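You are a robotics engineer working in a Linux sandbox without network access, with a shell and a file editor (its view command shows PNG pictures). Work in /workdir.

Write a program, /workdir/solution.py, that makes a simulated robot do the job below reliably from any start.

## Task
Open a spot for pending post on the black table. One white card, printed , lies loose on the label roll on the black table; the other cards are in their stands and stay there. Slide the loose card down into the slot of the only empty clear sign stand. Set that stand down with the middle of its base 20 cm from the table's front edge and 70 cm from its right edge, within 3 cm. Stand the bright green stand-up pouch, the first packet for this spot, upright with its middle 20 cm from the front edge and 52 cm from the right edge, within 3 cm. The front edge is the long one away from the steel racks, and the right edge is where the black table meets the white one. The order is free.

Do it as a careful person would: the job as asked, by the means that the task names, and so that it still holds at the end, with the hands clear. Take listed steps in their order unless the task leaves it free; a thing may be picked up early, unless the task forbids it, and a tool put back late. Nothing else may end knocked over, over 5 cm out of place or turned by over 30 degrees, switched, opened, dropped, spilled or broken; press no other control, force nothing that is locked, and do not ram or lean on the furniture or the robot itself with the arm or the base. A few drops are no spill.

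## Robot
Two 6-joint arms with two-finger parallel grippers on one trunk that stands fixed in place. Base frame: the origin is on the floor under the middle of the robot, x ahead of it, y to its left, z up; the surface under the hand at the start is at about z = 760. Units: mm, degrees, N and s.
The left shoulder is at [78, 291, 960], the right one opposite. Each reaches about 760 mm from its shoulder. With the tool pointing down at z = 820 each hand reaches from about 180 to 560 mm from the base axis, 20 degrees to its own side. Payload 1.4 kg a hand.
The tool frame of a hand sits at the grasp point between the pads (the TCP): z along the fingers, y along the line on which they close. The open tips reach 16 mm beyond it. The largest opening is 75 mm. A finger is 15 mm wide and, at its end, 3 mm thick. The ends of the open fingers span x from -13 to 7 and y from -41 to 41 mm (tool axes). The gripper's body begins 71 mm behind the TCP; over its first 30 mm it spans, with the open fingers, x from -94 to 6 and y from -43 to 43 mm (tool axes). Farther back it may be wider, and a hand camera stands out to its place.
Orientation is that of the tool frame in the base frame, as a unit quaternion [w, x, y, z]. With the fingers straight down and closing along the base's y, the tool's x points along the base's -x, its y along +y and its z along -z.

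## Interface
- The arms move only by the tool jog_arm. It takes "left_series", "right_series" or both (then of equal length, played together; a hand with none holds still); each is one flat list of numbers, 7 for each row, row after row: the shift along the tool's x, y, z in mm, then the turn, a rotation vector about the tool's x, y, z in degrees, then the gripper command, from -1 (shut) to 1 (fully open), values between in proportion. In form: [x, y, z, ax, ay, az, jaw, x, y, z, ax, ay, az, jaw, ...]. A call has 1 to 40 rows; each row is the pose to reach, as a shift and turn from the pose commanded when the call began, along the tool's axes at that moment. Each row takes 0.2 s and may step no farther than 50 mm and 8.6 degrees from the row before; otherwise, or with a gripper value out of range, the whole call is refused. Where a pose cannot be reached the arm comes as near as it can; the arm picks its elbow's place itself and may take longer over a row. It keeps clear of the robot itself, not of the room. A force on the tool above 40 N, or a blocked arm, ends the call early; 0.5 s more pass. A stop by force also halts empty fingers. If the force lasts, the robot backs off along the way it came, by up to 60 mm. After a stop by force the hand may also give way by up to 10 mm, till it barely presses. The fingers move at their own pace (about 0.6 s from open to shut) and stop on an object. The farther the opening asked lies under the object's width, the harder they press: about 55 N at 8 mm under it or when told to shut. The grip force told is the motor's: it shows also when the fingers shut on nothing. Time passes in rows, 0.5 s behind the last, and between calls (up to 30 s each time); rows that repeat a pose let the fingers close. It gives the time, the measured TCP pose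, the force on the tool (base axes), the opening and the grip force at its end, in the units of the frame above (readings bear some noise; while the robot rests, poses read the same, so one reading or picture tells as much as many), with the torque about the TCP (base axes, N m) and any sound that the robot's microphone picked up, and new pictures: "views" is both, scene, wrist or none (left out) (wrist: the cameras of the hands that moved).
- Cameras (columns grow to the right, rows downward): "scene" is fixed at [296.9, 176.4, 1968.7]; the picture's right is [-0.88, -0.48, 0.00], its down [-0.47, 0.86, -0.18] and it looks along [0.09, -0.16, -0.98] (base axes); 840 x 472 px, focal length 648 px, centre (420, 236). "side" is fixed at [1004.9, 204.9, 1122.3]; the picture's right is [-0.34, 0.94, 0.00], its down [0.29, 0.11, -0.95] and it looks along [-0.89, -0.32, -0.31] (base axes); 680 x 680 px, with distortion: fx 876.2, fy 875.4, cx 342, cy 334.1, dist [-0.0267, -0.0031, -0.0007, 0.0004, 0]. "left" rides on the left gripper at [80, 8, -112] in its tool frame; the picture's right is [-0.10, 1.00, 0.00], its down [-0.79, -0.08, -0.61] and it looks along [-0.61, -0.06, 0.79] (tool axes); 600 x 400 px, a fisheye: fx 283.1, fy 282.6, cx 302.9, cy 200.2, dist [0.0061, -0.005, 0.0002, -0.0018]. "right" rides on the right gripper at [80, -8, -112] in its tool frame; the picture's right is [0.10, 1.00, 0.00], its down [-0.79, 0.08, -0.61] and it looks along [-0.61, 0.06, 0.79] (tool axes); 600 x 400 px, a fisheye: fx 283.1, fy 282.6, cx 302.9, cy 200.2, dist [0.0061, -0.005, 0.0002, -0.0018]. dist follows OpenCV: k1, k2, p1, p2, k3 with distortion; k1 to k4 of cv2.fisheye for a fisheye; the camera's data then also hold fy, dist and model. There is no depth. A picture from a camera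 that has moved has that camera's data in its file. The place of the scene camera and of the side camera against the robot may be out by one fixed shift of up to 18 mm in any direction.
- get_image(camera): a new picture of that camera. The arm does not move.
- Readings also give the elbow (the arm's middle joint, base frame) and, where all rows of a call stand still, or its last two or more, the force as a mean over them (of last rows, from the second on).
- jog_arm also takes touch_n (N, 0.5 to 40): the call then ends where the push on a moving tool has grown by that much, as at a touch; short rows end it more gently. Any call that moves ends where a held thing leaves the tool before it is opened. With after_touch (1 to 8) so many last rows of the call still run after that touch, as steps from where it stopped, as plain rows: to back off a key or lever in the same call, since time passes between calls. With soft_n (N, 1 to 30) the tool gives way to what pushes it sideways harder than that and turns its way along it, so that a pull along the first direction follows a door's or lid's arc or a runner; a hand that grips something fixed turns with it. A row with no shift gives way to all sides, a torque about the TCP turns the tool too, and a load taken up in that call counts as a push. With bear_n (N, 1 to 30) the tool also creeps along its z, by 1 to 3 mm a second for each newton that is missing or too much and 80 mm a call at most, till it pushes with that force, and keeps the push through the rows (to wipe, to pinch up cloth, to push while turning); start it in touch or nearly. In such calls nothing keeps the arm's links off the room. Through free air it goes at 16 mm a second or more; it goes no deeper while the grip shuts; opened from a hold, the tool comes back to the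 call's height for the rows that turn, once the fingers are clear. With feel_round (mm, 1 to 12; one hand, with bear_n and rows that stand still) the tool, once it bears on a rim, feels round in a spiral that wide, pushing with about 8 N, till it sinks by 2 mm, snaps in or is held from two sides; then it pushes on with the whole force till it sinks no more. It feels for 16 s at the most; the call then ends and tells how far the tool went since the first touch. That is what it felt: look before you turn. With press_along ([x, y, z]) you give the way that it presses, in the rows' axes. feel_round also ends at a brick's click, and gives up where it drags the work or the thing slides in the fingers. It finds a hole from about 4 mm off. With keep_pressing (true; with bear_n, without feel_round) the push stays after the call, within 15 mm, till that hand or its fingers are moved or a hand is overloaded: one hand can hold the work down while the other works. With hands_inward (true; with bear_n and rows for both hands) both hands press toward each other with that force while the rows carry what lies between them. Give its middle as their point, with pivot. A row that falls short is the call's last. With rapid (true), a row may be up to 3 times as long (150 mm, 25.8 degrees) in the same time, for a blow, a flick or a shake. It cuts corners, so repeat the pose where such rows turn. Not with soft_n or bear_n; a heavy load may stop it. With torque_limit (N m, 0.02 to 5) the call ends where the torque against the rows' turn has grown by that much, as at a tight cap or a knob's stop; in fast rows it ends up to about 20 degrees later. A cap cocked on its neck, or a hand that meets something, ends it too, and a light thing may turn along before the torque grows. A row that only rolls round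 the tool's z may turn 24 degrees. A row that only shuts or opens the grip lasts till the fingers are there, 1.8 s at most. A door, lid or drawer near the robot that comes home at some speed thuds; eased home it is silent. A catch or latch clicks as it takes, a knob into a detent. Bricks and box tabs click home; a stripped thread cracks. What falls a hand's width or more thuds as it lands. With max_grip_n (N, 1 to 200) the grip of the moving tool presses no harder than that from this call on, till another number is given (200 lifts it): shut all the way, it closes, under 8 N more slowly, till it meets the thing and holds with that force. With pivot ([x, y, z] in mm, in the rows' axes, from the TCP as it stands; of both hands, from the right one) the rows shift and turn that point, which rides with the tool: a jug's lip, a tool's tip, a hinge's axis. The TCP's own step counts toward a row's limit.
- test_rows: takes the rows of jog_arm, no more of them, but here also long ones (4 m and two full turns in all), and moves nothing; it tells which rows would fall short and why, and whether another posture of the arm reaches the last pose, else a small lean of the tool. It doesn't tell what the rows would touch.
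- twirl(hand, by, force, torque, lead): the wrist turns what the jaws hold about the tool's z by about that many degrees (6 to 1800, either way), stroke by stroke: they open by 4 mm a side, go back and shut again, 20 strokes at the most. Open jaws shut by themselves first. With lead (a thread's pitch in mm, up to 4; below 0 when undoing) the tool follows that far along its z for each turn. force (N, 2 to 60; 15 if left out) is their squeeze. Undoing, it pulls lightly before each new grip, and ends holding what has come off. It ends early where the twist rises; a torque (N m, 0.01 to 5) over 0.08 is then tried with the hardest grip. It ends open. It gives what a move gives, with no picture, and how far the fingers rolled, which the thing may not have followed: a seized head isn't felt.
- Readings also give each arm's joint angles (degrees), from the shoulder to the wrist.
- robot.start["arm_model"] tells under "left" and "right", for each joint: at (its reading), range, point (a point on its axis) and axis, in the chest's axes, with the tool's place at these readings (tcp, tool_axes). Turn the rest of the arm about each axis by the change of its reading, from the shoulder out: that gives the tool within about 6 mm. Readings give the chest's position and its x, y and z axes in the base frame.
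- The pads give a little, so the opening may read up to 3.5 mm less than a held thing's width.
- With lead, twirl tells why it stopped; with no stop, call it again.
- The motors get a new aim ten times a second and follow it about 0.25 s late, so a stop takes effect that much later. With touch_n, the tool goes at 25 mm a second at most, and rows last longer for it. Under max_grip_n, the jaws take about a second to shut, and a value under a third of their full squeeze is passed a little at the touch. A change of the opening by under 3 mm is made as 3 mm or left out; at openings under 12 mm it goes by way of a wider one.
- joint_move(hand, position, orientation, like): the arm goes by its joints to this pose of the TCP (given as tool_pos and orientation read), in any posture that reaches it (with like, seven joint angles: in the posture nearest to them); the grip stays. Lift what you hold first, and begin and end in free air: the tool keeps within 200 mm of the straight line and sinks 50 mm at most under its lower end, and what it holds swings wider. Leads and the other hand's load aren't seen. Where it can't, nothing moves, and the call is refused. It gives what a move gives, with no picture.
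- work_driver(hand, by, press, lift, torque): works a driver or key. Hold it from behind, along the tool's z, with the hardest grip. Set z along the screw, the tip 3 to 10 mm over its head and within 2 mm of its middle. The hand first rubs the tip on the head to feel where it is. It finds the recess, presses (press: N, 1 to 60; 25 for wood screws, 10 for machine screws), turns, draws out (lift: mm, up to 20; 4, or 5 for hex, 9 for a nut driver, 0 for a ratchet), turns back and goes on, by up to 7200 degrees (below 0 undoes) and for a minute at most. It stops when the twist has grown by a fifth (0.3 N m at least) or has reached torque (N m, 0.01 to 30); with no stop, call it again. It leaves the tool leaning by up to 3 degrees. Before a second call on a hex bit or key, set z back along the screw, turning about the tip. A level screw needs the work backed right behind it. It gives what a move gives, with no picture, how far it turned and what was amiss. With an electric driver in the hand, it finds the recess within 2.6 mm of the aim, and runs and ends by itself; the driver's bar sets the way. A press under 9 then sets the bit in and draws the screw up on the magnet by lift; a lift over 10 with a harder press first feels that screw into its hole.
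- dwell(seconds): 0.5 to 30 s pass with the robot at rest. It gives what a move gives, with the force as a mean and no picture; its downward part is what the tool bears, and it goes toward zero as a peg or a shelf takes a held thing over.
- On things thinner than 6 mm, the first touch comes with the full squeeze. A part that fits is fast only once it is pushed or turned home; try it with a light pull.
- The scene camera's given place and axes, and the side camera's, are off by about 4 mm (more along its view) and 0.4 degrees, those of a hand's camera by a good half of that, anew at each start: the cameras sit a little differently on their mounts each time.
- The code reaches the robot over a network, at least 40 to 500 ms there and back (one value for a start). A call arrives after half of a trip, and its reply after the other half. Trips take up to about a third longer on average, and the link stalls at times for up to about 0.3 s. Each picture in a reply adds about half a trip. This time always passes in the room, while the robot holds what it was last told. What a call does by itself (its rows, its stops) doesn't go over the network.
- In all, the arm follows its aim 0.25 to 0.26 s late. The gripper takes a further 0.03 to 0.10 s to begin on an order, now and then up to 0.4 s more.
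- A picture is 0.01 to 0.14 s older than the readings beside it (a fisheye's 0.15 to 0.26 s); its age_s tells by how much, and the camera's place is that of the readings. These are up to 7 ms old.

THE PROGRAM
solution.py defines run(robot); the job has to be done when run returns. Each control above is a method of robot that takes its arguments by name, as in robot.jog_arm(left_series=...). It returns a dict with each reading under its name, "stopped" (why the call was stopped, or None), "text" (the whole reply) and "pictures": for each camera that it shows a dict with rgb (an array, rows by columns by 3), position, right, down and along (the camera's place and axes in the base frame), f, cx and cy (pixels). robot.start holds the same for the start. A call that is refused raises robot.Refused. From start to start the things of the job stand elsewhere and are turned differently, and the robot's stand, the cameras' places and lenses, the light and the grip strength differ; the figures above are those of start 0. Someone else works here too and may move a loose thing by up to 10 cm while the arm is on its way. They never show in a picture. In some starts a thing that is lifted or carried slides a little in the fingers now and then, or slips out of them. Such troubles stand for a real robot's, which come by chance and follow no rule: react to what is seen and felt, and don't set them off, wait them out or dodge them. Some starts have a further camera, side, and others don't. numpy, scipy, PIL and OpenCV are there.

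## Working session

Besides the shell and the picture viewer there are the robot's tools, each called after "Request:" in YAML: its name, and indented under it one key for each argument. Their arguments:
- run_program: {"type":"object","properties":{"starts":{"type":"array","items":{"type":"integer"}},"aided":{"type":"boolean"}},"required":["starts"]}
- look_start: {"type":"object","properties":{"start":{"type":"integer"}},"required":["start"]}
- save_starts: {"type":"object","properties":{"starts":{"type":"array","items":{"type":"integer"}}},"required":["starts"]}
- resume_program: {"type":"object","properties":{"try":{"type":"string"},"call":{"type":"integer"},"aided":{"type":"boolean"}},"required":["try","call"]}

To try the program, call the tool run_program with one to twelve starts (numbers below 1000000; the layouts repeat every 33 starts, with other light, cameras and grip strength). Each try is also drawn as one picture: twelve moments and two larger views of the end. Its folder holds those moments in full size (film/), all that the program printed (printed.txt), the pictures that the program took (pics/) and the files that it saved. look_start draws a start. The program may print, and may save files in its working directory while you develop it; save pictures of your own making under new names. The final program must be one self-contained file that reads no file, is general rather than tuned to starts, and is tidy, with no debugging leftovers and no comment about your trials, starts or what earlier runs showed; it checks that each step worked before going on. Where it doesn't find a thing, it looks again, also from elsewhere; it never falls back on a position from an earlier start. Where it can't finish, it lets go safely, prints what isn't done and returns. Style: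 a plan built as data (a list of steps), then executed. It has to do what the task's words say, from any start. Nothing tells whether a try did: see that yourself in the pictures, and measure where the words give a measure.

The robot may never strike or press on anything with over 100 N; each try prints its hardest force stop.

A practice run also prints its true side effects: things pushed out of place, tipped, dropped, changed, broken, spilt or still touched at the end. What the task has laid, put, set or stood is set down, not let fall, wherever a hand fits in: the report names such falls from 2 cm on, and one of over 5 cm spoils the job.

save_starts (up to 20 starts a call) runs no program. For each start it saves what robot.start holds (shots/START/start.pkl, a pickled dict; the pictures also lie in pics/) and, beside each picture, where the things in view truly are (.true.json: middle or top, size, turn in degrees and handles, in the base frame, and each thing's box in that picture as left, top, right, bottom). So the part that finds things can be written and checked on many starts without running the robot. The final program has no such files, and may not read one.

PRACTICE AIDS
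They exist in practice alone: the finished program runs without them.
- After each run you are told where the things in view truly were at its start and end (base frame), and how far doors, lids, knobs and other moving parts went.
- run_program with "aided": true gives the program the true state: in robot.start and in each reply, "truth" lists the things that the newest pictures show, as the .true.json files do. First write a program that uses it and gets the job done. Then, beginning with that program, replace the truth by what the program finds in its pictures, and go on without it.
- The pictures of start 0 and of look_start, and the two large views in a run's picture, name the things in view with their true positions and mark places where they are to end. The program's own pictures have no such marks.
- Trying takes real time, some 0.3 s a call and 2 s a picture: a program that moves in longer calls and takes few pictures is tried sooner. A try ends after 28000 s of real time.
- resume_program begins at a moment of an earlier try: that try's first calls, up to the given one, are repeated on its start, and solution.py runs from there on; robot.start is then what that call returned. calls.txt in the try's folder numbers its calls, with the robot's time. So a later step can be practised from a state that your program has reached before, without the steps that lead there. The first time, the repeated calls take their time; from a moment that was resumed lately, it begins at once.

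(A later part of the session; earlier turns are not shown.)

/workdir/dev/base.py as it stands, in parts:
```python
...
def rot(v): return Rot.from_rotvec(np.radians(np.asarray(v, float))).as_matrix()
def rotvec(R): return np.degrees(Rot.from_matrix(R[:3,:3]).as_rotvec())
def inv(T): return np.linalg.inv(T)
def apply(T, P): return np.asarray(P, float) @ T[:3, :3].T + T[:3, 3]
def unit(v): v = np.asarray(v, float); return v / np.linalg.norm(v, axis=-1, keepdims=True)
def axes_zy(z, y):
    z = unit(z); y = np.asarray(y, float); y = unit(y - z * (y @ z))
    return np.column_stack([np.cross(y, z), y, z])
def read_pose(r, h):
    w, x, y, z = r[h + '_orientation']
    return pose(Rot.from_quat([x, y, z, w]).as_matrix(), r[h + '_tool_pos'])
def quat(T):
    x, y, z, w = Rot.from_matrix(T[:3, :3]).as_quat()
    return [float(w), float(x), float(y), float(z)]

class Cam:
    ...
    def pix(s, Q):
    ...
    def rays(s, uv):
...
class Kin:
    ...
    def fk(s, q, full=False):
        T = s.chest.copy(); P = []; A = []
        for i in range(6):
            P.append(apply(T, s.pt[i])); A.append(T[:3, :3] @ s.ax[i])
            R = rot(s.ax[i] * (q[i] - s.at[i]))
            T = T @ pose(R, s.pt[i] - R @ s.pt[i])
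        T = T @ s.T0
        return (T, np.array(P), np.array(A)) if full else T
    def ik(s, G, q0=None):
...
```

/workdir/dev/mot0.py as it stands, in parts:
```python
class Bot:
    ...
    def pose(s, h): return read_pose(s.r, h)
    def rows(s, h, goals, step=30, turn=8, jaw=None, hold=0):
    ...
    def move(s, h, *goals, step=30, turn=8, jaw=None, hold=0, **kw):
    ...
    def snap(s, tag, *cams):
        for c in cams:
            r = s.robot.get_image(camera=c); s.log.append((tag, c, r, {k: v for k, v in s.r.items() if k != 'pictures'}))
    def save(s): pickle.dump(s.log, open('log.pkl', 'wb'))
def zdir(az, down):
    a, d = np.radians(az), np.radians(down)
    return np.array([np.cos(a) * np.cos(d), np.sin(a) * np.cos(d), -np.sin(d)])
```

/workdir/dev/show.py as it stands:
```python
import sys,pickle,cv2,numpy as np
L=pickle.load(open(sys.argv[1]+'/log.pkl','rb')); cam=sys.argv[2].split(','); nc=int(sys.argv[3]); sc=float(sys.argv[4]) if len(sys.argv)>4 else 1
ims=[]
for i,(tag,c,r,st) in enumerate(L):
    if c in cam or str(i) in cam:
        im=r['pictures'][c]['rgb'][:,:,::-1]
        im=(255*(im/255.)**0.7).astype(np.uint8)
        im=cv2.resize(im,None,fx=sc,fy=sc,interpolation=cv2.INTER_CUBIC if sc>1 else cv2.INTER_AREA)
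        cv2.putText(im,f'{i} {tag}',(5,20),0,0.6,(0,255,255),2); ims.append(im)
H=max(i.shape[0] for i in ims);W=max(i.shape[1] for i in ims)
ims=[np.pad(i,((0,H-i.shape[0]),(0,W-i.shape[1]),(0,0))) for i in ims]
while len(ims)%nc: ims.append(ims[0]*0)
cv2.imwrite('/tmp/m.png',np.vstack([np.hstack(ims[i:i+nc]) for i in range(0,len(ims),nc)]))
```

```bash
cd /workdir/dev; cat > e2.py <<'E'
def run(robot):
    b = Bot(robot); T = {t['name']: t for t in robot.start['truth']}
    K = {h: Kin(robot.start, h) for h in ('left', 'right')}
    for k in K.values(): k.rng = k.rng + [4, -4]
    S = np.array(T['pending sign stand']['centre'], float); S[2] = 760
    down = axes_zy([0, 0, -1], [0, 1, 0])
    def jm(h, G):
        b.r = robot.joint_move(hand=h, position=[float(x) for x in G[:3, 3]], orientation=quat(G)); b.cmd[h] = G
    jm('right', pose(down, [300, -400, 1000])); jm('left', pose(down, [300, 400, 1000]))
    b.snap('clear', 'scene', 'side', 'left', 'right')
    mouth = S + [45, 0, 51]
    rng = np.random.default_rng(1)
    for h, sg in (('right', -1), ('left', 1)):
        n = 0
        while n < 12:
            z = zdir(-sg * rng.uniform(-10, 60), rng.uniform(25, 85))
            R = axes_zy(z, [0, 1, 0]) @ rot([0, 0, sg * rng.uniform(-20, 100)])
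            p = S + [0, 0, 20] - R @ unit([-0.3, 0, 1]) * rng.uniform(220, 330) - R @ [80, 0, -112]
            if p[2] < (935 if h == 'right' or p[1] < S[1] + 20 else 860): continue
            G = pose(R, p); q = np.array(b.r[h + '_joint angles'])[K[h].ix]; ok = True
            for W in b.rows(h, [G]):
                q, e = K[h].ik(W, q); ok &= e < 0.5
                if not ok: break
            if not ok: continue
            b.move(h, G, hold=1); b.snap(f'v{n}', h); n += 1
        if h == 'right': jm(h, pose(down, [300, sg * 400, 1000]))
    R = axes_zy(zdir(0, 52), zdir(0, -38))
    jm('left', pose(R, mouth - 120 * zdir(0, 52) + [0, 40, 0]))
    G = pose(R, mouth - 75 * zdir(0, 52) + [0, 40, 0])
    b.move('left', G, hold=1); b.snap('fine', 'left')
    for ax in (0, 1):
        for d in (1, 2, 3, 4, 6, 4, 2, 0, -2, -4, -6, 0):
            v = np.zeros(3); v[ax] = d
            b.move('left', G @ pose(None, v), hold=1); b.snap(f'fine{ax}_{d}', 'left')
    print(robot.test_rows(left_series=[0, 0, 50, 0, 0, 0, 1, 0, 400, 50, 0, 0, 0, 1]))
    b.save()
E
cat base.py mot0.py e2.py > ../solution.py
```

```text
(no output)
```

Request:
run_program:
  starts: [0,4,7]
  aided: true

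```text
start 0: the program ran to its end; ended at 129 s after 107 calls; force stops 0; side effects: none; picture: runs/004_start0/film.png
truly, at the start (base frame, mm): status card middle [510.0, -120.0, 828.0], turned 90.0 degrees; pending sign stand slot top [495.0, 58.0, 767.0], turned 90.0 degrees; pending sign stand middle [413.0, 58.0, 786.0], turned 90.0 degrees; black table middle [729.0, 530.0, 380.0], turned -90.0 degrees; green stand-up pouch middle [391.0, -104.0, 830.0], turned -90.0 degrees; label roll middle [500.0, -120.0, 793.0], turned -90.0 degrees
truly, at the end (base frame, mm): status card middle [510.0, -120.0, 828.0], turned 90.0 degrees; pending sign stand slot top [495.0, 58.0, 767.0], turned 90.0 degrees; pending sign stand middle [413.0, 58.0, 786.0], turned 90.0 degrees; black table middle [729.0, 530.0, 380.0], turned -90.0 degrees; green stand-up pouch middle [391.0, -104.0, 830.0], turned -90.0 degrees; label roll middle [500.0, -120.0, 793.0], turned -90.0 degrees; small kraft pending parcel middle [605.0, -440.0, 795.0], turned -88.0 degrees; status card middle [823.0, 80.0, 793.0], turned -90.0 degrees; status card middle [788.0, -85.0, 793.0], turned -90.0 degrees
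[44.5, 19.4, 0.0, 118.6, 13.1, 115.8, -52.2]
left t 120.0 goal [411.83  98.   870.1 ] err [0.77 0.   0.7 ] [0.23 0.13 0.08] F [2.3, -2.0, -0.1] gap 75.0 q [44.6, 19.4, 0.0, 118.7, 13.1, 115.8, -52.2]
left t 121.9 goal [410.25  98.   868.87] err [0.75 0.9  0.23] [0.38 0.13 0.13] F [1.6, -2.6, -0.2] gap 75.0 q [44.6, 19.4, 0.0, 119.1, 12.9, 115.8, -52.1]
left t 123.9 goal [408.67  98.   867.64] err [1.73 1.4  0.16] [0.38 0.28 0.13] F [2.4, -0.7, 0.4] gap 75.0 q [44.7, 19.4, 0.0, 119.4, 12.6, 115.8, -52.0]
left t 125.8 goal [407.1   98.   866.41] err [ 1.2   1.2  -0.51] [0.33 0.39 0.03] F [1.9, -1.3, -0.3] gap 75.0 q [44.9, 19.4, 0.0, 119.8, 12.3, 115.8, -51.8]
left t 127.8 goal [411.83  98.   870.1 ] err [-2.93  2.5  -4.  ] [0.51 0.46 0.26] F [-1.3, 2.2, -1.7] gap 75.0 q [44.7, 19.4, 0.0, 119.8, 12.4, 115.8, -51.9]
{'stopped': None, 'text': "left hand would fall short: row 2 (row 2: the arm can't take that pose from this posture; short by 155.0 mm and 0.0 degrees; no clear posture reaches the last pose from here)", 'left hand would fall short': "row 2 (row 2: the arm can't take that pose from this posture; short by 155.0 mm and 0.0 degrees; no clear posture reaches the last pose from here)", 'truth': [{'name': 'status card', 'centre': [510.0, -120.0, 828.0], 'size': [90.0, 68.0, 1.0], 'yaw': 90.0, 'tilt': 0, 'foot_top_z': [827.0, 828.0]}, {'name': 'pending sign stand slot', 'top': [495.0, 58.0, 767.0], 'size': [93.0, 2.0], 'yaw': 90.0}, {'name': 'pending sign stand', 'centre': [413.0, 58.0, 786.0], 'size': [104.0, 176.0, 52.0], 'yaw': 90.0, 'tilt': 0, 'foot_top_z': [760.0, 812.0]}, {'name': 'black table', 'centre': [729.0, 530.0, 380.0], 'size': [2140.0, 878.0, 760.0], 'yaw': -90.0, 'tilt': 0, 'foot_top_z': [0.0, 760.0]}, {'name': 'green stand-up pouch', 'centre': [391.0,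 -104.0, 830.0], 'size': [53.0, 100.0, 140.0], 'yaw': -90.0, 'tilt': 0, 'foot_top_z': [760.0, 900.0]}, {'name': 'label roll', 'centre': [500.0, -120.0, 793.0], 'size': [72.0, 72.0, 67.0], 'yaw': -90.0, 'tilt': 0, 'foot_top_z': [760.0, 827.0]}, {'name': 'small kraft pending parcel', 'centre': [605.0, -440.0, 795.0], 'size': [160.0, 95.0, 70.0], 'yaw': -88.0, 'tilt': 0, 'foot_top_z': [760.0, 830.0]}, {'name': 'status card', 'centre': [823.0, 80.0, 793.0], 'size': [90.0, 68.0, 1.0], 'yaw': -90.0, 'tilt': 52, 'foot_top_z': [766.0, 820.0]}, {'name': 'status card', 'centre': [788.0, -85.0, 793.0], 'size': [90.0, 68.0, 1.0], 'yaw': -90.0, 'tilt': 52, 'foot_top_z': [766.0, 820.0]}], 'pictures': {}}

start 4: the program ran to its end; ended at 98 s after 107 calls; force stops 0; side effects: none; picture: runs/004_start4/film.png
truly, at the start (base frame, mm): status card middle [560.0, -70.0, 828.0], turned 90.0 degrees; pending sign stand slot top [571.0, 75.0, 767.0], turned 90.0 degrees; pending sign stand middle [489.0, 75.0, 786.0], turned 90.0 degrees; black table middle [779.0, 580.0, 380.0], turned -90.0 degrees; green stand-up pouch middle [441.0, -77.0, 830.0], turned -90.0 degrees; label roll middle [550.0, -70.0, 793.0], turned -90.0 degrees
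truly, at the end (base frame, mm): status card middle [560.0, -70.0, 828.0], turned 90.0 degrees; pending sign stand slot top [571.0, 75.0, 767.0], turned 90.0 degrees; pending sign stand middle [489.0, 75.0, 786.0], turned 90.0 degrees; black table middle [779.0, 580.0, 380.0], turned -90.0 degrees; green stand-up pouch middle [441.0, -77.0, 830.0], turned -90.0 degrees; label roll middle [550.0, -70.0, 793.0], turned -90.0 degrees; status card middle [838.0, -35.0, 793.0], turned -90.0 degrees; status card middle [873.0, 130.0, 793.0], turned -90.0 degrees; small kraft pending parcel middle [655.0, -390.0, 795.0], turned -88.0 degrees; done sign stand middle [899.0, -35.0, 786.0], turned -90.0 degrees; in-progress sign stand middle [934.0, 130.0, 786.0], turned -90.0 degrees
0.4  -1.47] [0.13 0.39 0.13] F [4.1, -2.1, -0.1] gap 75.0 q [35.2, 27.9, 0.0, 107.3, 12.8, 110.8, -60.8]
left t 95.6 goal [484.67 115.   867.64] err [ 0.13  0.6  -2.14] [0.31 0.57 0.11] F [1.9, -1.2, 0.1] gap 75.0 q [35.3, 27.9, 0.0, 107.7, 12.6, 110.8, -60.7]
left t 96.8 goal [483.1  115.   866.41] err [-0.4   1.1  -3.21] [ 0.44  0.8  -0.02] F [4.0, -2.0, -0.2] gap 75.0 q [35.4, 27.9, 0.0, 108.2, 12.4, 110.8, -60.7]
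left t 98.0 goal [487.83 115.   870.1 ] err [-3.13  0.8  -4.5 ] [0.31 0.72 0.11] F [-1.6, 1.5, -1.7] gap 75.0 q [35.3, 27.9, 0.0, 107.6, 12.8, 110.8, -60.7]
{'stopped': None, 'text': 'left hand would fall short: row 2 (row 2: the arm is stretched; short by 216.0 mm and 0.0 degrees; no clear posture reaches the last pose from here)', 'left hand would fall short': 'row 2 (row 2: the arm is stretched; short by 216.0 mm and 0.0 degrees; no clear posture reaches the last pose from here)', 'truth': [{'name': 'status card', 'centre': [560.0, -70.0, 828.0], 'size': [90.0, 68.0, 1.0], 'yaw': 90.0, 'tilt': 0, 'foot_top_z': [827.0, 828.0]}, {'name': 'pending sign stand slot', 'top': [571.0, 75.0, 767.0], 'size': [93.0, 2.0], 'yaw': 90.0}, {'name': 'pending sign stand', 'centre': [489.0, 75.0, 786.0], 'size': [104.0, 176.0, 52.0], 'yaw': 90.0, 'tilt': 0, 'foot_top_z': [760.0, 812.0]}, {'name': 'black table', 'centre': [779.0, 580.0, 380.0], 'size': [2140.0, 878.0, 760.0], 'yaw': -90.0, 'tilt': 0, 'foot_top_z': [0.0, 760.0]}, {'name': 'green stand-up pouch', 'centre': [441.0, -77.0, 830.0], 'size': [53.0, 100.0, 140.0], 'yaw': -90.0, 'tilt': 0, 'foot_top_z': [760.0, 900.0]}, {'name': 'label roll', 'centre': [550.0, -70.0, 793.0], 'size': [72.0, 72.0, 67.0], 'yaw': -90.0, 'tilt': 0, 'foot_top_z': [760.0, 827.0]}, {'name': 'status card', 'centre': [838.0, -35.0, 793.0], 'size': [90.0, 68.0, 1.0], 'yaw': -90.0, 'tilt': 52, 'foot_top_z': [766.0, 820.0]}, {'name': 'status card', 'centre': [873.0, 130.0, 793.0], 'size': [90.0, 68.0, 1.0], 'yaw': -90.0, 'tilt': 52, 'foot_top_z': [766.0, 820.0]}, {'name': 'small kraft pending parcel', 'centre': [655.0, -390.0, 795.0], 'size': [160.0, 95.0, 70.0], 'yaw': -88.0, 'tilt': 0, 'foot_top_z': [760.0, 830.0]}, {'name': 'done sign stand', 'centre': [899.0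, -35.0, 786.0], 'size': [104.0, 176.0, 52.0], 'yaw': -90.0, 'tilt': 0, 'foot_top_z': [760.0, 812.0]}, {'name': 'in-progress sign stand', 'centre': [934.0, 130.0, 786.0], 'size': [104.0, 176.0, 52.0], 'yaw': -90.0, 'tilt': 0, 'foot_top_z': [760.0, 812.0]}], 'pictures': {}}

start 7: the program ran to its end; ended at 102 s after 107 calls; force stops 0; side effects: none; picture: runs/004_start7/film.png
truly, at the start (base frame, mm): status card middle [510.0, -120.0, 828.0], turned 90.0 degrees; pending sign stand slot top [522.0, 27.0, 767.0], turned 90.0 degrees; pending sign stand middle [440.0, 27.0, 786.0], turned 90.0 degrees; black table middle [729.0, 530.0, 380.0], turned -90.0 degrees; green stand-up pouch middle [390.0, -193.0, 830.0], turned -90.0 degrees; label roll middle [500.0, -120.0, 793.0], turned -90.0 degrees; small kraft pending parcel middle [605.0, -440.0, 795.0], turned -88.0 degrees
truly, at the end (base frame, mm): status card middle [510.0, -120.0, 828.0], turned 90.0 degrees; pending sign stand slot top [522.0, 27.0, 767.0], turned 90.0 degrees; pending sign stand middle [440.0, 27.0, 786.0], turned 90.0 degrees; black table middle [729.0, 530.0, 380.0], turned -90.0 degrees; green stand-up pouch middle [390.0, -193.0, 830.0], turned -90.0 degrees; label roll middle [500.0, -120.0, 793.0], turned -90.0 degrees; small kraft pending parcel middle [605.0, -440.0, 795.0], turned -88.0 degrees; status card middle [788.0, -85.0, 793.0], turned -90.0 degrees; status card middle [823.0, 80.0, 793.0], turned -90.0 degrees; done sign stand middle [849.0, -85.0, 786.0], turned -90.0 degrees; in-progress sign stand middle [884.0, 80.0, 786.0], turned -90.0 degrees
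0 q [45.0, 26.9, 0.0, 108.0, 16.4, 115.8, -51.9]
left t 98.3 goal [435.67  67.   867.64] err [ 1.03  0.9  -0.94] [ 0.13  0.28 -0.13] F [2.5, -1.3, 0.6] gap 75.0 q [45.2, 26.9, 0.0, 108.5, 16.0, 115.8, -51.7]
left t 99.7 goal [434.1   67.   866.41] err [ 1.1   1.   -0.71] [ 0.34  0.28 -0.23] F [2.5, -3.1, 0.5] gap 75.0 q [45.3, 26.9, 0.0, 108.7, 15.9, 115.8, -51.6]
left t 101.1 goal [438.83  67.   870.1 ] err [-2.43  2.1  -4.3 ] [0.26 0.46 0.  ] F [-1.0, 1.3, -1.9] gap 75.0 q [45.1, 26.9, 0.0, 108.6, 16.0, 115.8, -51.7]
{'stopped': None, 'text': "left hand would fall short: row 2 (row 2: the arm can't take that pose from this posture; short by 197.0 mm and 0.0 degrees; no clear posture reaches the last pose from here)", 'left hand would fall short': "row 2 (row 2: the arm can't take that pose from this posture; short by 197.0 mm and 0.0 degrees; no clear posture reaches the last pose from here)", 'truth': [{'name': 'status card', 'centre': [510.0, -120.0, 828.0], 'size': [90.0, 68.0, 1.0], 'yaw': 90.0, 'tilt': 0, 'foot_top_z': [827.0, 828.0]}, {'name': 'pending sign stand slot', 'top': [522.0, 27.0, 767.0], 'size': [93.0, 2.0], 'yaw': 90.0}, {'name': 'pending sign stand', 'centre': [440.0, 27.0, 786.0], 'size': [104.0, 176.0, 52.0], 'yaw': 90.0, 'tilt': 0, 'foot_top_z': [760.0, 812.0]}, {'name': 'black table', 'centre': [729.0, 530.0, 380.0], 'size': [2140.0, 878.0, 760.0], 'yaw': -90.0, 'tilt': 0, 'foot_top_z': [0.0, 760.0]}, {'name': 'green stand-up pouch', 'centre': [390.0, -193.0, 830.0], 'size': [53.0, 100.0, 140.0], 'yaw': -90.0, 'tilt': 0, 'foot_top_z': [760.0, 900.0]}, {'name': 'label roll', 'centre': [500.0, -120.0, 793.0], 'size': [72.0, 72.0, 67.0], 'yaw': -90.0, 'tilt': 0, 'foot_top_z': [760.0, 827.0]}, {'name': 'small kraft pending parcel', 'centre': [605.0,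 -440.0, 795.0], 'size': [160.0, 95.0, 70.0], 'yaw': -88.0, 'tilt': 0, 'foot_top_z': [760.0, 830.0]}, {'name': 'status card', 'centre': [788.0, -85.0, 793.0], 'size': [90.0, 68.0, 1.0], 'yaw': -90.0, 'tilt': 52, 'foot_top_z': [766.0, 820.0]}, {'name': 'status card', 'centre': [823.0, 80.0, 793.0], 'size': [90.0, 68.0, 1.0], 'yaw': -90.0, 'tilt': 52, 'foot_top_z': [766.0, 820.0]}, {'name': 'done sign stand', 'centre': [849.0, -85.0, 786.0], 'size': [104.0, 176.0, 52.0], 'yaw': -90.0, 'tilt': 0, 'foot_top_z': [760.0, 812.0]}, {'name': 'in-progress sign stand', 'centre': [884.0, 80.0, 786.0], 'size': [104.0, 176.0, 52.0], 'yaw': -90.0, 'tilt': 0, 'foot_top_z': [760.0, 812.0]}], 'pictures': {}}
```

```bash
cd /workdir/dev
python3 show.py ../runs/004_start4 $(seq -s, 4 27) 5 0.6; tail -26 ../runs/004_start4/printed.txt | head -25 | cut -c1-100 | awk -F'err' '{print $2}' | cut -dF -f1
```

```text
 [-4.53  2.5   1.1 ] [0.12 0.28 0.39] 
 [-4.13  2.1   1.1 ] [0.2  0.21 0.41] 
 [-2.63  2.2   1.4 ] [0.12 0.13 0.39] 
 [-2.43  1.1   1.7 ] [ 0.1  -0.05  0.46] 
 [-1.43  1.1   1.8 ] [ 0.1  -0.05  0.46] 
 [-0.73  0.2   1.7 ] [ 0.1  -0.05  0.46] 
 [-1.33  1.4   1.7 ] [0.07 0.03 0.28] 
 [-1.53  2.6   1.3 ] [0.1  0.05 0.21] 
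 [-1.73  3.6   1.4 ] [-0.03  0.03  0.08] 
 [0.07 0.7  2.5 ] [-0.26 -0.2  -0.  ] 
 [0.17 0.2  0.9 ] [-0.33 -0.13 -0.03] 
 [0.17 0.3  1.  ] [-0.33 -0.13 -0.03] 
 [-0.23 -2.2  -0.8 ] [-0.21  0.05  0.1 ] 
 [-0.71 -1.7  -1.42] [-0.23  0.03  0.18] 
 [-1.1  -1.   -2.03] [-0.16  0.1   0.2 ] 
 [-1.99 -0.2  -2.95] [-0.03  0.28  0.33] 
 [-1.68  0.8  -2.66] [0.05 0.21 0.36] 
 [ 0.05 -0.9   0.51] [-0.11 -0.15  0.31] 
 [ 1.52 -1.1   1.74] [-0.18 -0.23  0.28] 
 [ 0.8  -0.6   0.47] [0.02 0.13 0.18] 
 [-0.63  0.7  -2.  ] [0.31 0.57 0.11] 
 [ 0.25  0.4  -1.47] [0.13 0.39 0.13] 
 [ 0.13  0.6  -2.14] [0.31 0.57 0.11] 
 [-0.4   1.1  -3.21] [ 0.44  0.8  -0.02] 
 [-3.13  0.8  -4.5 ] [0.31 0.72 0.11] 
```

View /tmp/m.png

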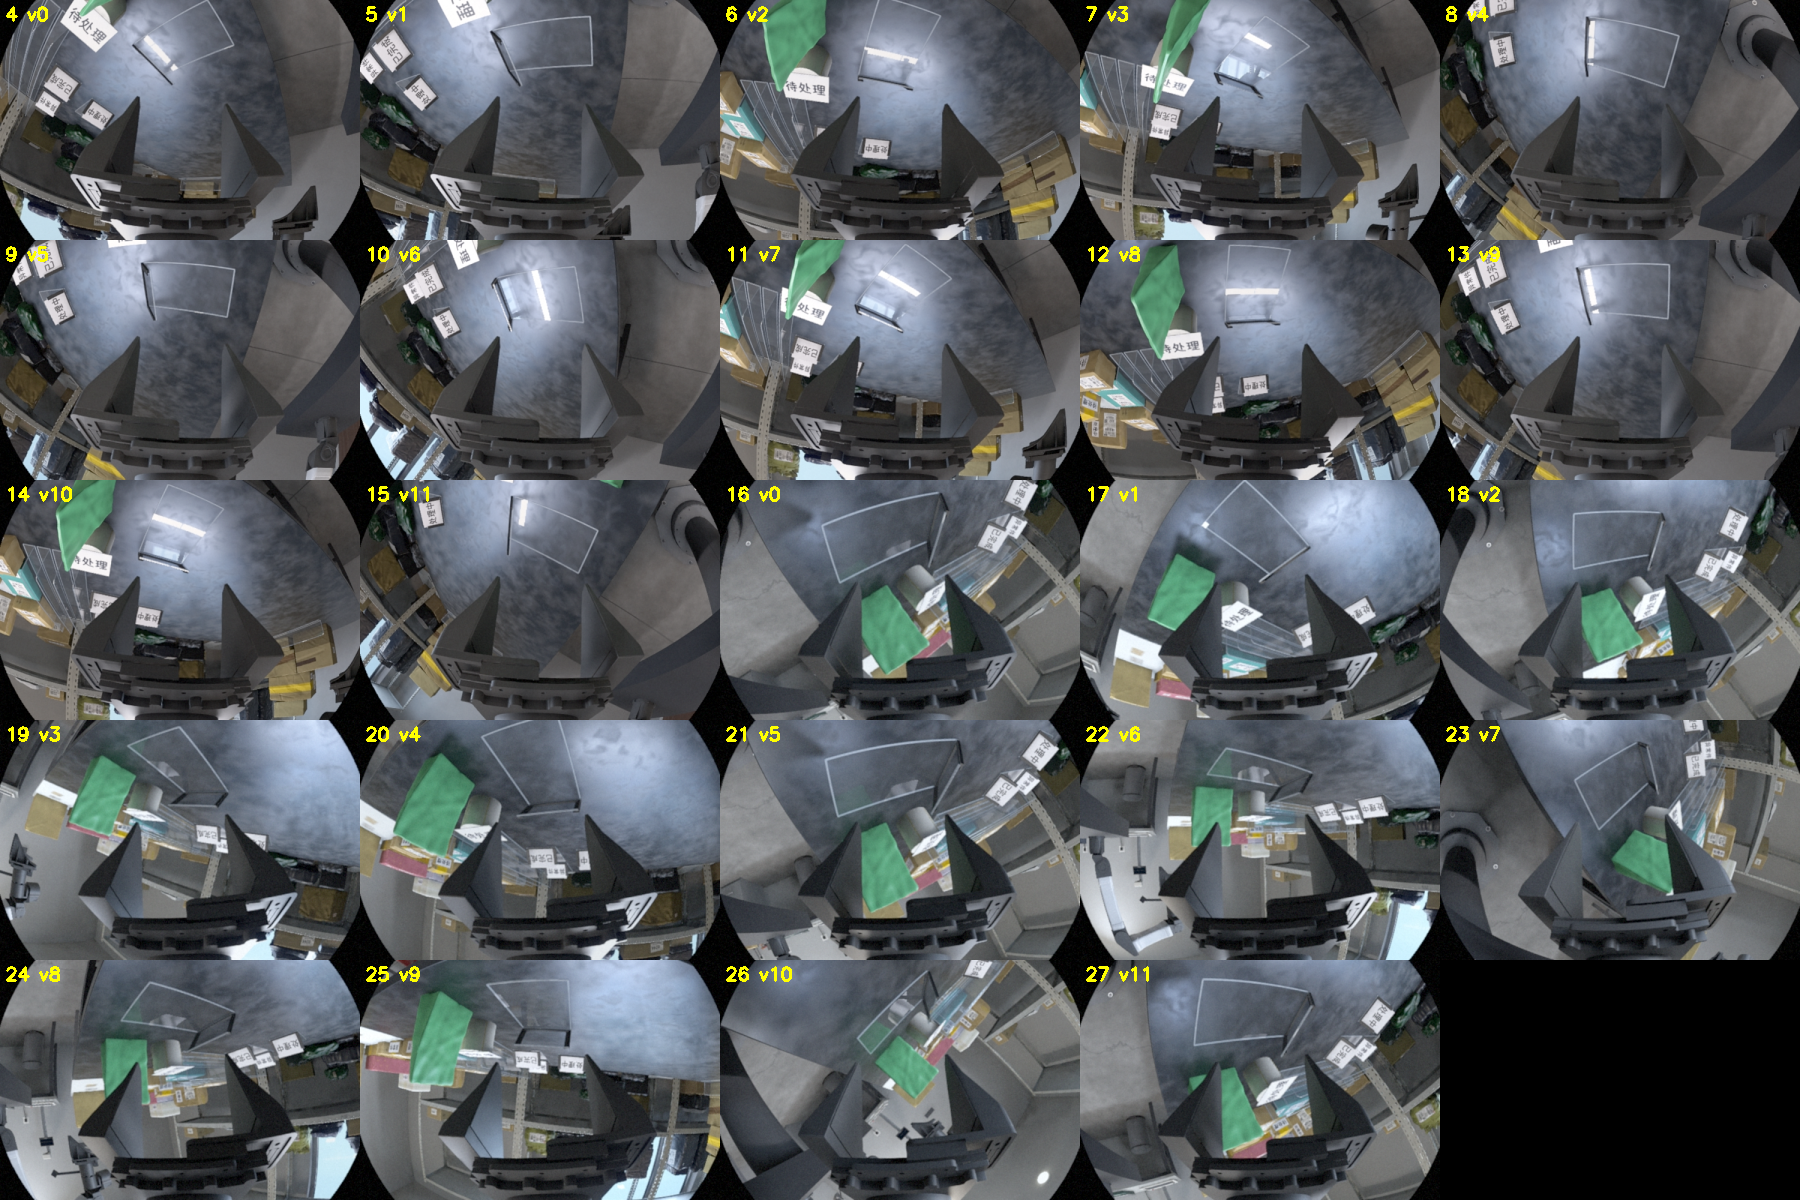

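```bash
cd /workdir/dev; cat > t3.py <<'E'
from base import *
exec(open('mot0.py').read())
d=pickle.load(open('../shots/4/start.pkl','rb')); K=Kin(d,'left')
L=pickle.load(open('../runs/004_start4/log.pkl','rb'))
S=np.array([489,75,760.]); mouth=S+[45,0,51]
R = axes_zy(zdir(0, 52), zdir(0, -38)); G = pose(R, mouth - 75 * zdir(0, 52) + [0, 40, 0])
q0=None
for tag,c,r,st in L:
    if tag.startswith('fine'):
        v=np.zeros(3)
        if '_' in tag: v[int(tag[4])]=float(tag.split('_')[1])
        qr=np.array(st['left_joint angles'])[K.ix]
        qc,_=K.ik(G@pose(None,v),qr)
        C=Cam(r['pictures'][c])
        if q0 is None: q0=qc; M=inv(read_pose(st,'left'))@C.T
        q2,_=K.ik(C.T@inv(M),qr)
        print(tag.ljust(9),qc-q0,q2-q0, (C.T@inv(M))[:3,3]-st['left_tool_pos'])
E
python3 t3.py
```

```text
fine      [0. 0. 0. 0. 0. 0.] [ 0.12 -0.82  0.78  0.52  0.21  0.49] [0. 0. 0.]
fine0_1   [-0.12 -0.11  0.18 -0.11 -0.06 -0.11] [ 0.03 -0.78  0.75  0.48  0.2   0.39] [ 0.13 -0.15 -0.02]
fine0_2   [-0.23 -0.22  0.36 -0.21 -0.13 -0.21] [-0.24 -0.83  0.84  0.18  0.07  0.12] [0.07 0.12 0.04]
fine0_3   [-0.35 -0.33  0.54 -0.32 -0.19 -0.32] [-0.24 -0.82  0.81  0.14  0.07  0.12] [ 0.03  0.08 -0.19]
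fine0_4   [-0.47 -0.44  0.72 -0.42 -0.26 -0.42] [-0.43 -0.8   0.71  0.1  -0.03 -0.04] [ 0.21 -0.19  0.12]
fine0_6   [-0.71 -0.66  1.07 -0.63 -0.39 -0.64] [-0.61 -0.82  0.87 -0.1  -0.13 -0.24] [-0.03 -0.1  -0.2 ]
fine0_4   [-0.47 -0.44  0.72 -0.42 -0.26 -0.42] [-0.48 -0.75  0.79 -0.05 -0.11 -0.2 ] [ 0.33 -0.27 -0.33]
fine0_2   [-0.23 -0.22  0.36 -0.21 -0.13 -0.21] [-0.4  -0.84  0.84 -0.04 -0.13 -0.21] [ 0.13 -0.    0.41]
fine0_0   [ 0.  0.  0.  0. -0.  0.] [-0.12 -0.62  0.7  -0.06 -0.07  0.  ] [-0.21 -1.31 -0.51]
fine0_-2  [ 0.24  0.22 -0.37  0.22  0.12  0.21] [ 0.08 -0.25 -0.21  0.21 -0.11  0.17] [ 0.21 -0.06 -0.01]
fine0_-4  [ 0.47  0.45 -0.74  0.44  0.25  0.42] [ 0.34  0.17 -0.54  0.22 -0.09  0.45] [ 0.03 -0.16  0.04]
fine0_-6  [ 0.7   0.68 -1.11  0.66  0.37  0.63] [ 0.55  0.36 -0.86  0.41 -0.01  0.64] [-0.01 -0.12 -0.04]
fine0_0   [ 0.    0.   -0.01  0.01 -0.    0.  ] [ 0.23  0.35 -0.41  0.18 -0.05  0.45] [ 0.07 -0.31 -0.24]
fine1_1   [-0.06  0.05 -0.24  0.17 -0.04 -0.06] [ 0.17  0.36 -0.45  0.22 -0.03  0.45] [ 0.08 -0.29 -0.17]
fine1_2   [-0.13  0.1  -0.48  0.34 -0.07 -0.11] [ 0.03  0.32 -0.41  0.22 -0.05  0.36] [ 0.05  0.03 -0.02]
fine1_3   [-0.19  0.15 -0.71  0.51 -0.1  -0.17] [-0.04  0.33 -0.44  0.46 -0.08  0.3 ] [-0.16  0.07 -0.02]
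fine1_4   [-0.26  0.2  -0.95  0.67 -0.14 -0.23] [-0.18  0.38 -0.66  0.54 -0.03  0.16] [ 0.08 -0.26 -0.11]
fine1_6   [-0.39  0.3  -1.43  1.01 -0.21 -0.35] [-0.27  0.37 -1.58  0.99 -0.07  0.06] [ 0.07 -0.06 -0.18]
fine1_4   [-0.26  0.2  -0.95  0.67 -0.14 -0.23] [-0.24  0.37 -1.58  0.98 -0.06  0.08] [ 0.07 -0.08 -0.16]
fine1_2   [-0.13  0.1  -0.48  0.34 -0.07 -0.11] [-0.11  0.37 -1.08  0.83 -0.04  0.1 ] [ 0.09 -0.16 -0.13]
fine1_0   [ 0.    0.   -0.01  0.01 -0.    0.  ] [-0.06  0.36 -0.26  0.44 -0.05  0.09] [ 0.2  -0.05 -0.23]
fine1_-2  [ 0.13 -0.09  0.46 -0.32  0.07  0.12] [ 0.05  0.36 -0.08  0.26 -0.03  0.19] [ 0.23 -0.24 -0.14]
fine1_-4  [ 0.26 -0.19  0.93 -0.65  0.14  0.24] [ 0.17  0.33  0.35  0.12 -0.03  0.27] [-0.11 -0.23 -0.22]
fine1_-6  [ 0.4  -0.28  1.39 -0.98  0.21  0.36] [ 0.25  0.32  0.86 -0.18 -0.05  0.33] [ 0.16 -0.27 -0.07]
fine1_0   [ 0.   -0.01 -0.    0.01  0.    0.  ] [ 0.13  0.34  0.21  0.3  -0.03  0.31] [ 0.21 -0.25  0.03]
```

```bash
cd /workdir/dev; cat > vis0.py <<'E'
from base import *
def sample(img, uv):
    sh = uv.shape[:-1]; m = uv.reshape(-1, 2).astype(np.float32); n = len(m); pad = -n % 1000
    m = np.vstack([m, np.zeros((pad, 2), np.float32)]).reshape(-1, 1000, 2)
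    o = cv2.remap(img, m, None, cv2.INTER_LINEAR, borderMode=cv2.BORDER_CONSTANT)
    return o.reshape(-1, *img.shape[2:])[:n].reshape(*sh, *img.shape[2:])
def twist(x): return pose(rot(x[3:6]), x[:3])
def stand_lines(g):
    hw, xb, zb, xt, zt, xf = g
    return [((xb, hw, zb), (xf, hw, zb)), ((xb, -hw, zb), (xf, -hw, zb)), ((xb, -hw, zb), (xb, hw, zb)), ((xt, -42, zt), (xt, 42, zt))]
def pts(lines, n=24):
    P = []; D = []
    for a, b in lines:
        a, b = np.array(a, float), np.array(b, float)
        P.append(a + np.linspace(.04, .96, n)[:, None] * (b - a)); D.append(np.tile(unit(b - a), (n, 1)))
    return np.vstack(P), np.vstack(D)
def gray(C): return np.log(C.rgb.astype(np.float32).mean(2) + 20)
def ridge_map(G):
    g = cv2.GaussianBlur(G, (0, 0), 1.2)
    t = cv2.morphologyEx(g, cv2.MORPH_TOPHAT, cv2.getStructuringElement(cv2.MORPH_ELLIPSE, (9, 9)))
    return np.clip((t - .03) / .08, 0, 1)
def normals(C, A, P, D):
    u = C.pix(apply(A, P)); t = unit(C.pix(apply(A, P + D)) - u)
    return u, t, t[:, ::-1] * [1, -1]
def ridges(C, G, A, P, D, reach):
    u, t, n = normals(C, A, P, D); o = np.arange(-reach - 8, reach + 8.01, .25)
    prof = np.mean([sample(G, u[:, None] + k * t[:, None] + o[None, :, None] * n[:, None]) for k in (-1.5, -.5, .5, 1.5)], 0)
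    w = 1.5 * C.f[0] / np.linalg.norm(apply(A, P), axis=1)
    out = np.zeros(len(P)); q = np.zeros(len(P)); wid = np.zeros(len(P))
    for i, p in enumerate(prof):
        k = int(min(7, w[i] + 1.5) * 4); c = np.arange(32, len(o) - 32)
        r = np.minimum(p[c] - p[c - k], p[c] - p[c + k]); j = c[r.argmax()]; q[i] = r.max()
        if q[i] < .03: continue
        e = np.exp(p); sides = []
        for sg in (-1, 1):
            seg = e[j + sg * np.arange(k + 1)]; half = (seg[0] + seg[-1]) / 2; m = np.argmax(seg < half)
            sides.append(o[j] + sg * .25 * (m - 1 + (seg[m - 1] - half) / (seg[m - 1] - seg[m])))
        out[i] = np.mean(sides); wid[i] = (sides[1] - sides[0]) / w[i] * 1.5
    H, W = G.shape
    q[(u < 6).any(1) | (u[:, 0] > W - 6) | (u[:, 1] > H - 6)] = 0
    return u + out[:, None] * n, n, q, wid
def locate(C, tool, S, g):
    G = gray(C); Rm = ridge_map(G); P, D = pts(stand_lines(g)); M = inv(C.T) @ tool; B = inv(tool) @ S
    rng = np.random.default_rng(0); sig = np.array([5, 5, 5, 3, 3, 3.]); X = rng.normal(size=(3000, 6)) * sig; PB = apply(B, P)
    for it, bl in enumerate((4, 3, 2, 1.5, 1, 1)):
        m = cv2.GaussianBlur(Rm, (0, 0), bl)
        Q = np.einsum('nij,mj->nmi', rot(X[:, 3:]), PB) + X[:, None, :3]
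        sc = sample(m, C.pix(apply(M, Q))).mean(1); top = X[np.argsort(-sc)[:30]]
        X = np.vstack([top, np.repeat(top, 30, 0) + rng.normal(size=(900, 6)) * [2, 2, 2, .6, .6, 1] * bl / 3])
    x = top[0]
    for reach in (5, 3, 2):
        u, n, q, wid = ridges(C, G, M @ twist(x) @ B, P, D, reach); ok = q > .06
        f = lambda x: np.r_[((C.pix(apply(M @ twist(x) @ B, P)) - u) * n).sum(1)[ok] / .2, x / sig * .3]
        r = least_squares(f, x, loss='cauchy'); x = r.x
    res = ((C.pix(apply(M @ twist(x) @ B, P)) - u) * n).sum(1); ok &= np.abs(res) < 1.5
    return dict(C=C, M=M, B=B, x=x, u=u, n=n, ok=ok, res=res, wid=wid, tool=tool)
E
cat > t4.py <<'E'
from vis0 import *
g=np.array([51.5,-87.5,1.5,43,51,70]); V=[]
for s in (0,4,7):
    L=pickle.load(open(f'../runs/004_start{s}/log.pkl','rb'))
    c0=[t for t in L[0][2]['truth'] if t['name']=='pending sign stand'][0]['centre']; S=pose(None,[c0[0],c0[1],760])
    for tag,c,r,st in L[4:]:
        v=locate(Cam(r['pictures'][c]),read_pose(st,c),S,g); v.update(s=s,tag=tag,c=c,st=st,S=S); V.append(v)
pickle.dump(V,open('/tmp/V.pkl','wb'))
E
time python3 t4.py; cat > t5.py <<'E'
from vis0 import *
V=pickle.load(open('/tmp/V.pkl','rb'))
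W=[v for v in V if v['tag'][0]=='v' and v['ok'].reshape(4,-1).sum(1).min()>=12]
print(len(W))
def resid(g,v,x): 
    P,_=pts(stand_lines(g)); return ((v['C'].pix(apply(v['M']@twist(x)@v['B'],P))-v['u'])*v['n']).sum(1)[v['ok']]
def G(y): return np.r_[51.5,y[0],1.5,y[1],y[2],70]
def outer(y):
    o=[]
    for v in W:
        r=least_squares(lambda x:resid(G(np.r_[-87.5,y]),v,x),v['x'],loss='cauchy',f_scale=.2); v['x']=r.x; o.append(r.fun)
    return np.concatenate(o)
r=least_squares(outer,[43,51],loss='cauchy',f_scale=.2,diff_step=1e-3,max_nfev=6); print(r.x,np.median(np.abs(r.fun)))
g=G(np.r_[-87.5,r.x])
for v in V:
    v['x']=least_squares(lambda x:resid(g,v,x),v['x'],loss='cauchy',f_scale=.2).x
    T=v['tool']@inv(twist(v['x'])); v['T']=T
    if v['s']==4 and v['tag'][0]=='v':print(v['s'],v['c'][0],v['tag'],v['ok'].reshape(4,-1).sum(1),T[:3,3]-v['tool'][:3,3],'tool',rotvec(inv(twist(v['x']))), np.array([np.median(w[o]) if o.any() else 0 for w,o in zip(v['wid'].reshape(4,-1),v['ok'].reshape(4,-1))]).round(1))
pickle.dump(V,open('/tmp/V2.pkl','wb'))
E
time python3 t5.py
```

```text
47
[45.63 51.64] 0.03752154259924693
4 r v0 [20 16 23  2] [-5.48  0.68 -0.34] tool [-0.18 -3.19  3.36] [3.  2.2 2.7 3. ]
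4 r v1 [24 24 24 24] [-5.21  1.58 -0.39] tool [ 1.19 -2.46  2.72] [3.1 2.4 2.8 2.6]
4 r v2 [ 9 21 14  3] [-0.8   2.73 -2.33] tool [-2.47 -1.82  3.55] [2.7 2.4 2.3 2.3]
4 r v3 [16  7 24  3] [-10.89   0.6    2.  ] tool [-0.47 -2.38  2.74] [3.  1.9 2.3 3. ]
4 r v4 [21 24 24  2] [-8.93  9.64  7.14] tool [1.73 1.11 2.75] [3.  2.4 2.9 4.2]
4 r v5 [24 24 24 19] [-5.57  0.3   0.02] tool [ 1.59 -2.49  3.05] [3.  2.4 2.9 2.4]
4 r v6 [10 14 24 24] [-8.71  1.34  0.16] tool [ 0.18 -2.16  3.76] [2.9 2.  2.4 2.7]
4 r v7 [12  9 24 24] [-8.24  3.07  3.24] tool [-0.62 -2.65  2.94] [2.9 2.2 2.3 3.1]
4 r v8 [ 8 20 24  2] [-7.06  2.89  4.97] tool [-1.68 -2.27  2.71] [2.7 2.2 2.2 2. ]
4 r v9 [22 23 24  3] [-5.   -0.98 -3.68] tool [ 0.61 -3.24  4.04] [2.9 2.1 2.7 3.1]
4 r v10 [ 7 17 24 24] [-8.58  5.04  3.25] tool [-1.21 -2.28  3.1 ] [2.8 2.3 2.2 3.1]
4 r v11 [24 18 24 21] [-6.95 -1.69  2.86] tool [ 1.9  -1.84  3.43] [3.1 2.4 2.8 2.9]
4 l v0 [24 24 24 24] [ 1.34  5.09 -3.8 ] tool [0.55 0.87 2.09] [2.5 3.  2.5 3. ]
4 l v1 [23 23 21 24] [-2.59  3.53  0.24] tool [-0.17  0.88  2.38] [2.8 3.2 2.7 3. ]
4 l v2 [24 24 24 24] [-0.1   6.38 -1.39] tool [0.49 0.73 2.32] [2.9 3.4 2.8 3.2]
4 l v3 [24 24 24 24] [-2.02  1.8  -2.76] tool [-0.46  1.    1.85] [2.9 3.4 2.7 3.2]
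4 l v4 [22 24 13 24] [-2.18  3.52 -1.78] tool [-0.43  0.94  2.32] [2.4 3.1 2.5 3.1]
4 l v5 [24 24 24 24] [ 0.46  3.78 -4.44] tool [0.52 0.95 2.  ] [2.5 3.  2.5 3. ]
4 l v6 [24 24 24 17] [-0.92  3.23 -3.36] tool [0.14 0.73 1.45] [2.9 3.4 2.9 3.3]
4 l v7 [24 24 24 24] [ 1.96  5.68 -0.4 ] tool [0.65 0.39 2.89] [2.9 3.5 2.9 3.4]
4 l v8 [24 24 24 24] [-1.55  2.83 -3.17] tool [0.02 0.92 2.01] [2.8 3.3 2.7 3.2]
4 l v9 [17 24 24 22] [-1.18  3.83 -4.67] tool [-0.91  0.63  2.46] [2.2 3.2 2.5 3. ]
4 l v10 [24 22 24  9] [  3.08  -7.23 -10.31] tool [ 0.26 -0.58  0.86] [2.8 3.3 2.9 3.3]
4 l v11 [24 24 24 24] [-0.17  5.11 -2.47] tool [0.32 0.88 2.32] [2.6 3.1 2.4 3. ]
real	0m20.375s
user	0m18.068s
sys	0m1.382s

real	0m8.520s
user	0m8.156s
sys	0m0.211s
```

```bash
cd /workdir/dev; cat > t6.py <<'E'
from vis0 import *
V=pickle.load(open('/tmp/V2.pkl','rb'))
def torque(K,q):
    T,P,A=K.fk(q,True)
    com=[(P[1]+P[2])/2,(P[2]+P[3])/2,P[3]*.3+P[4]*.7,P[5],apply(T,[-44,0,-90])]; m=[1.3,1.,.45,.4,.6]
    return np.array([sum(np.cross(com[k]-P[j],[0,0,-9.8e-3*m[k]])@A[j] for k in range(max(0,j-1),5)) for j in range(6)])
for s in (0,4,7):
  d=pickle.load(open(f'../shots/{s}/start.pkl','rb'))
  for h in ('left','right'):
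    K=Kin(d,h)
    W=[v for v in V if v['s']==s and v['c']==h and v['tag'][0]=='v' and v['ok'].reshape(4,-1).sum(1).min()>=10]
    for v in W: v['q']=K.ik(v['tool'],np.array(v['st'][h+'_joint angles'])[K.ix])[0]; v['tau']=torque(K,v['q'])
    def f(x):
        o=[]
        for v in W:
            T=K.fk(v['q']+x[:6]+x[12]*v['tau'])@twist(x[6:12]); o.append(np.r_[T[:3,3]-v['T'][:3,3],3*rotvec(T[:3,:3]@v['T'][:3,:3].T)])
        return np.r_[np.concatenate(o),x[:6]/5,x[6:9]/4,x[9:12]/.3,x[12]]
    r=least_squares(f,np.zeros(13)); print(s,h,len(W),'off',r.x[:6],'mount',r.x[6:12],'sag',r.x[12:],'rms',np.sqrt((r.fun[:6*len(W)].reshape(-1,6)**2).mean(0))/[1,1,1,3,3,3])
print(inv(V[0]['tool'])@V[0]['C'].T, inv(V[-1]['tool'])@V[-1]['C'].T,sep='\n')
for v in V:
    if v['s']==4 and v['tag'][0]=='f': print(v['tag'].ljust(9),v['T'][:3,3]-v['tool'][:3,3],rotvec(inv(v['tool'])@v['T']))
E
python3 t6.py
```

```text
0 left 12 off [-0.8  -0.91  0.52 -0.56 -1.41  2.16] mount [ 1.75 -1.58 -0.16 -0.19 -0.1  -0.  ] sag [0.05] rms [0.84 0.66 0.82 0.16 0.21 0.13]
0 right 6 off [ 0.28 11.39 -1.8  -1.51  1.83  1.27] mount [ 16.71   8.73 -39.88   0.55  -1.2   -0.03] sag [-0.43] rms [5.29 2.62 1.06 1.42 3.01 0.71]
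4 left 11 off [-0.28  0.47 -0.33  1.31  0.15 -2.41] mount [ 2.2  -1.62  0.94 -0.02 -0.04  0.02] sag [-0.04] rms [0.36 0.88 0.54 0.13 0.09 0.14]
4 right 4 off [ 0.34 -3.83  0.45 -2.86 -0.33  3.25] mount [ 6.7   3.8  -1.69  0.22 -0.24 -0.  ] sag [0.25] rms [0.62 0.9  0.75 0.29 0.31 0.11]
7 left 12 off [-0.79  1.82 -0.41  1.83  0.18 -1.9 ] mount [ 0.98 -1.84  0.31 -0.04  0.17  0.01] sag [-0.11] rms [0.97 1.51 0.53 0.3  0.24 0.24]
7 right 5 off [-0.96 -6.26  0.89  1.84 -0.9  -3.45] mount [ 0.05 -8.41 10.92 -0.63  0.22  0.02] sag [0.32] rms [0.93 2.66 3.12 1.48 0.19 0.05]
[[   0.1    -0.79   -0.61   79.18]
 [   1.      0.08    0.06   -7.39]
 [  -0.     -0.61    0.79 -112.51]
 [   0.      0.      0.      1.  ]]
[[  -0.1    -0.79   -0.61   77.42]
 [   1.     -0.08   -0.06    9.1 ]
 [  -0.     -0.61    0.79 -112.12]
 [   0.      0.      0.      1.  ]]
fine      [ 0.58  3.04 -1.83] [0.53 0.48 2.72]
fine0_1   [ 0.46  2.99 -1.5 ] [0.44 0.49 2.74]
fine0_2   [ 1.    2.85 -1.65] [0.63 0.41 2.72]
fine0_3   [ 0.67  2.81 -1.51] [0.47 0.48 2.7 ]
fine0_4   [ 0.6   2.95 -1.79] [0.56 0.47 2.76]
fine0_6   [ 0.56  2.9  -1.63] [0.5  0.53 2.76]
fine0_4   [ 0.85  3.88 -1.56] [0.51 0.56 2.67]
fine0_2   [ 1.49  4.48 -1.95] [0.64 0.58 2.62]
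fine0_0   [ 2.12  6.54 -1.29] [0.64 0.63 2.52]
fine0_-2  [ 1.58  5.06 -1.59] [0.47 0.66 2.54]
fine0_-4  [ 1.38  5.02 -1.46] [0.34 0.77 2.57]
fine0_-6  [ 1.4   4.91 -1.7 ] [0.37 0.72 2.57]
fine0_0   [ 0.57  2.74 -1.78] [0.5  0.5  2.75]
fine1_1   [ 0.5   2.88 -1.83] [0.47 0.53 2.75]
fine1_2   [ 0.52  2.67 -1.97] [0.49 0.54 2.76]
fine1_3   [ 0.35  2.59 -1.86] [0.42 0.56 2.75]
fine1_4   [ 0.37  2.99 -1.82] [0.51 0.52 2.72]
fine1_6   [ 0.35  2.74 -1.47] [0.39 0.58 2.75]
fine1_4   [ 0.54  3.03 -1.55] [0.44 0.55 2.73]
fine1_2   [ 1.14  3.96 -1.62] [0.55 0.57 2.65]
fine1_0   [ 1.28  4.42 -1.81] [0.58 0.63 2.64]
fine1_-2  [ 1.38  5.11 -1.96] [0.51 0.68 2.57]
fine1_-4  [ 1.85  5.4  -2.25] [0.65 0.6  2.55]
fine1_-6  [ 1.67  5.28 -2.38] [0.67 0.63 2.57]
fine1_0   [ 1.1   4.45 -2.31] [0.59 0.55 2.61]
```

```bash
cd /workdir/dev; cat > t7.py <<'E'
from vis0 import *
out=[]
for h in ('left','right'):
    Ms=[];acc=[0,0]
    for s in range(40):
        d=pickle.load(open(f'../shots/{s}/start.pkl','rb')); C=Cam(d['pictures'][h]); M=inv(read_pose(d,h))@C.T
        if s==0: C0=C; M0=M
        Ms.append(np.r_[M[:3,3],rotvec(M@inv(M0)),C.f,C.c])
        uv=np.stack(np.meshgrid(np.arange(100,520,.5),np.arange(130,400,.5)),-1); r=C0.rays(uv)
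        rt=r@M0[:3,:3].T; P=M0[:3,3]+rt*150
        for k,px in enumerate((C.pix(r),C.pix(apply(inv(M),P)))):
            g=sample(gray(C),px); acc[k]=acc[k]+np.hypot(cv2.Sobel(g,-1,1,0),cv2.Sobel(g,-1,0,1))
    Ms=np.array(Ms); print(h,Ms.mean(0),Ms.std(0))
    out.append(np.hstack(acc))
im=np.vstack(out); cv2.imwrite('/tmp/m.png',np.clip(im/np.percentile(im,99.7)*255,0,255).astype(np.uint8))
E
python3 t7.py
```

```text
left [  77.34    9.22 -112.15    0.06    0.05   -0.05  283.1   282.6   302.9   200.2 ] [0.16 0.18 0.15 0.06 0.07 0.05 0.   0.   0.   0.  ]
right [  79.5    -7.49 -112.33    0.05    0.07   -0.11  283.1   282.6   302.9   200.2 ] [0.17 0.15 0.15 0.06 0.06 0.05 0.   0.   0.   0.  ]
```

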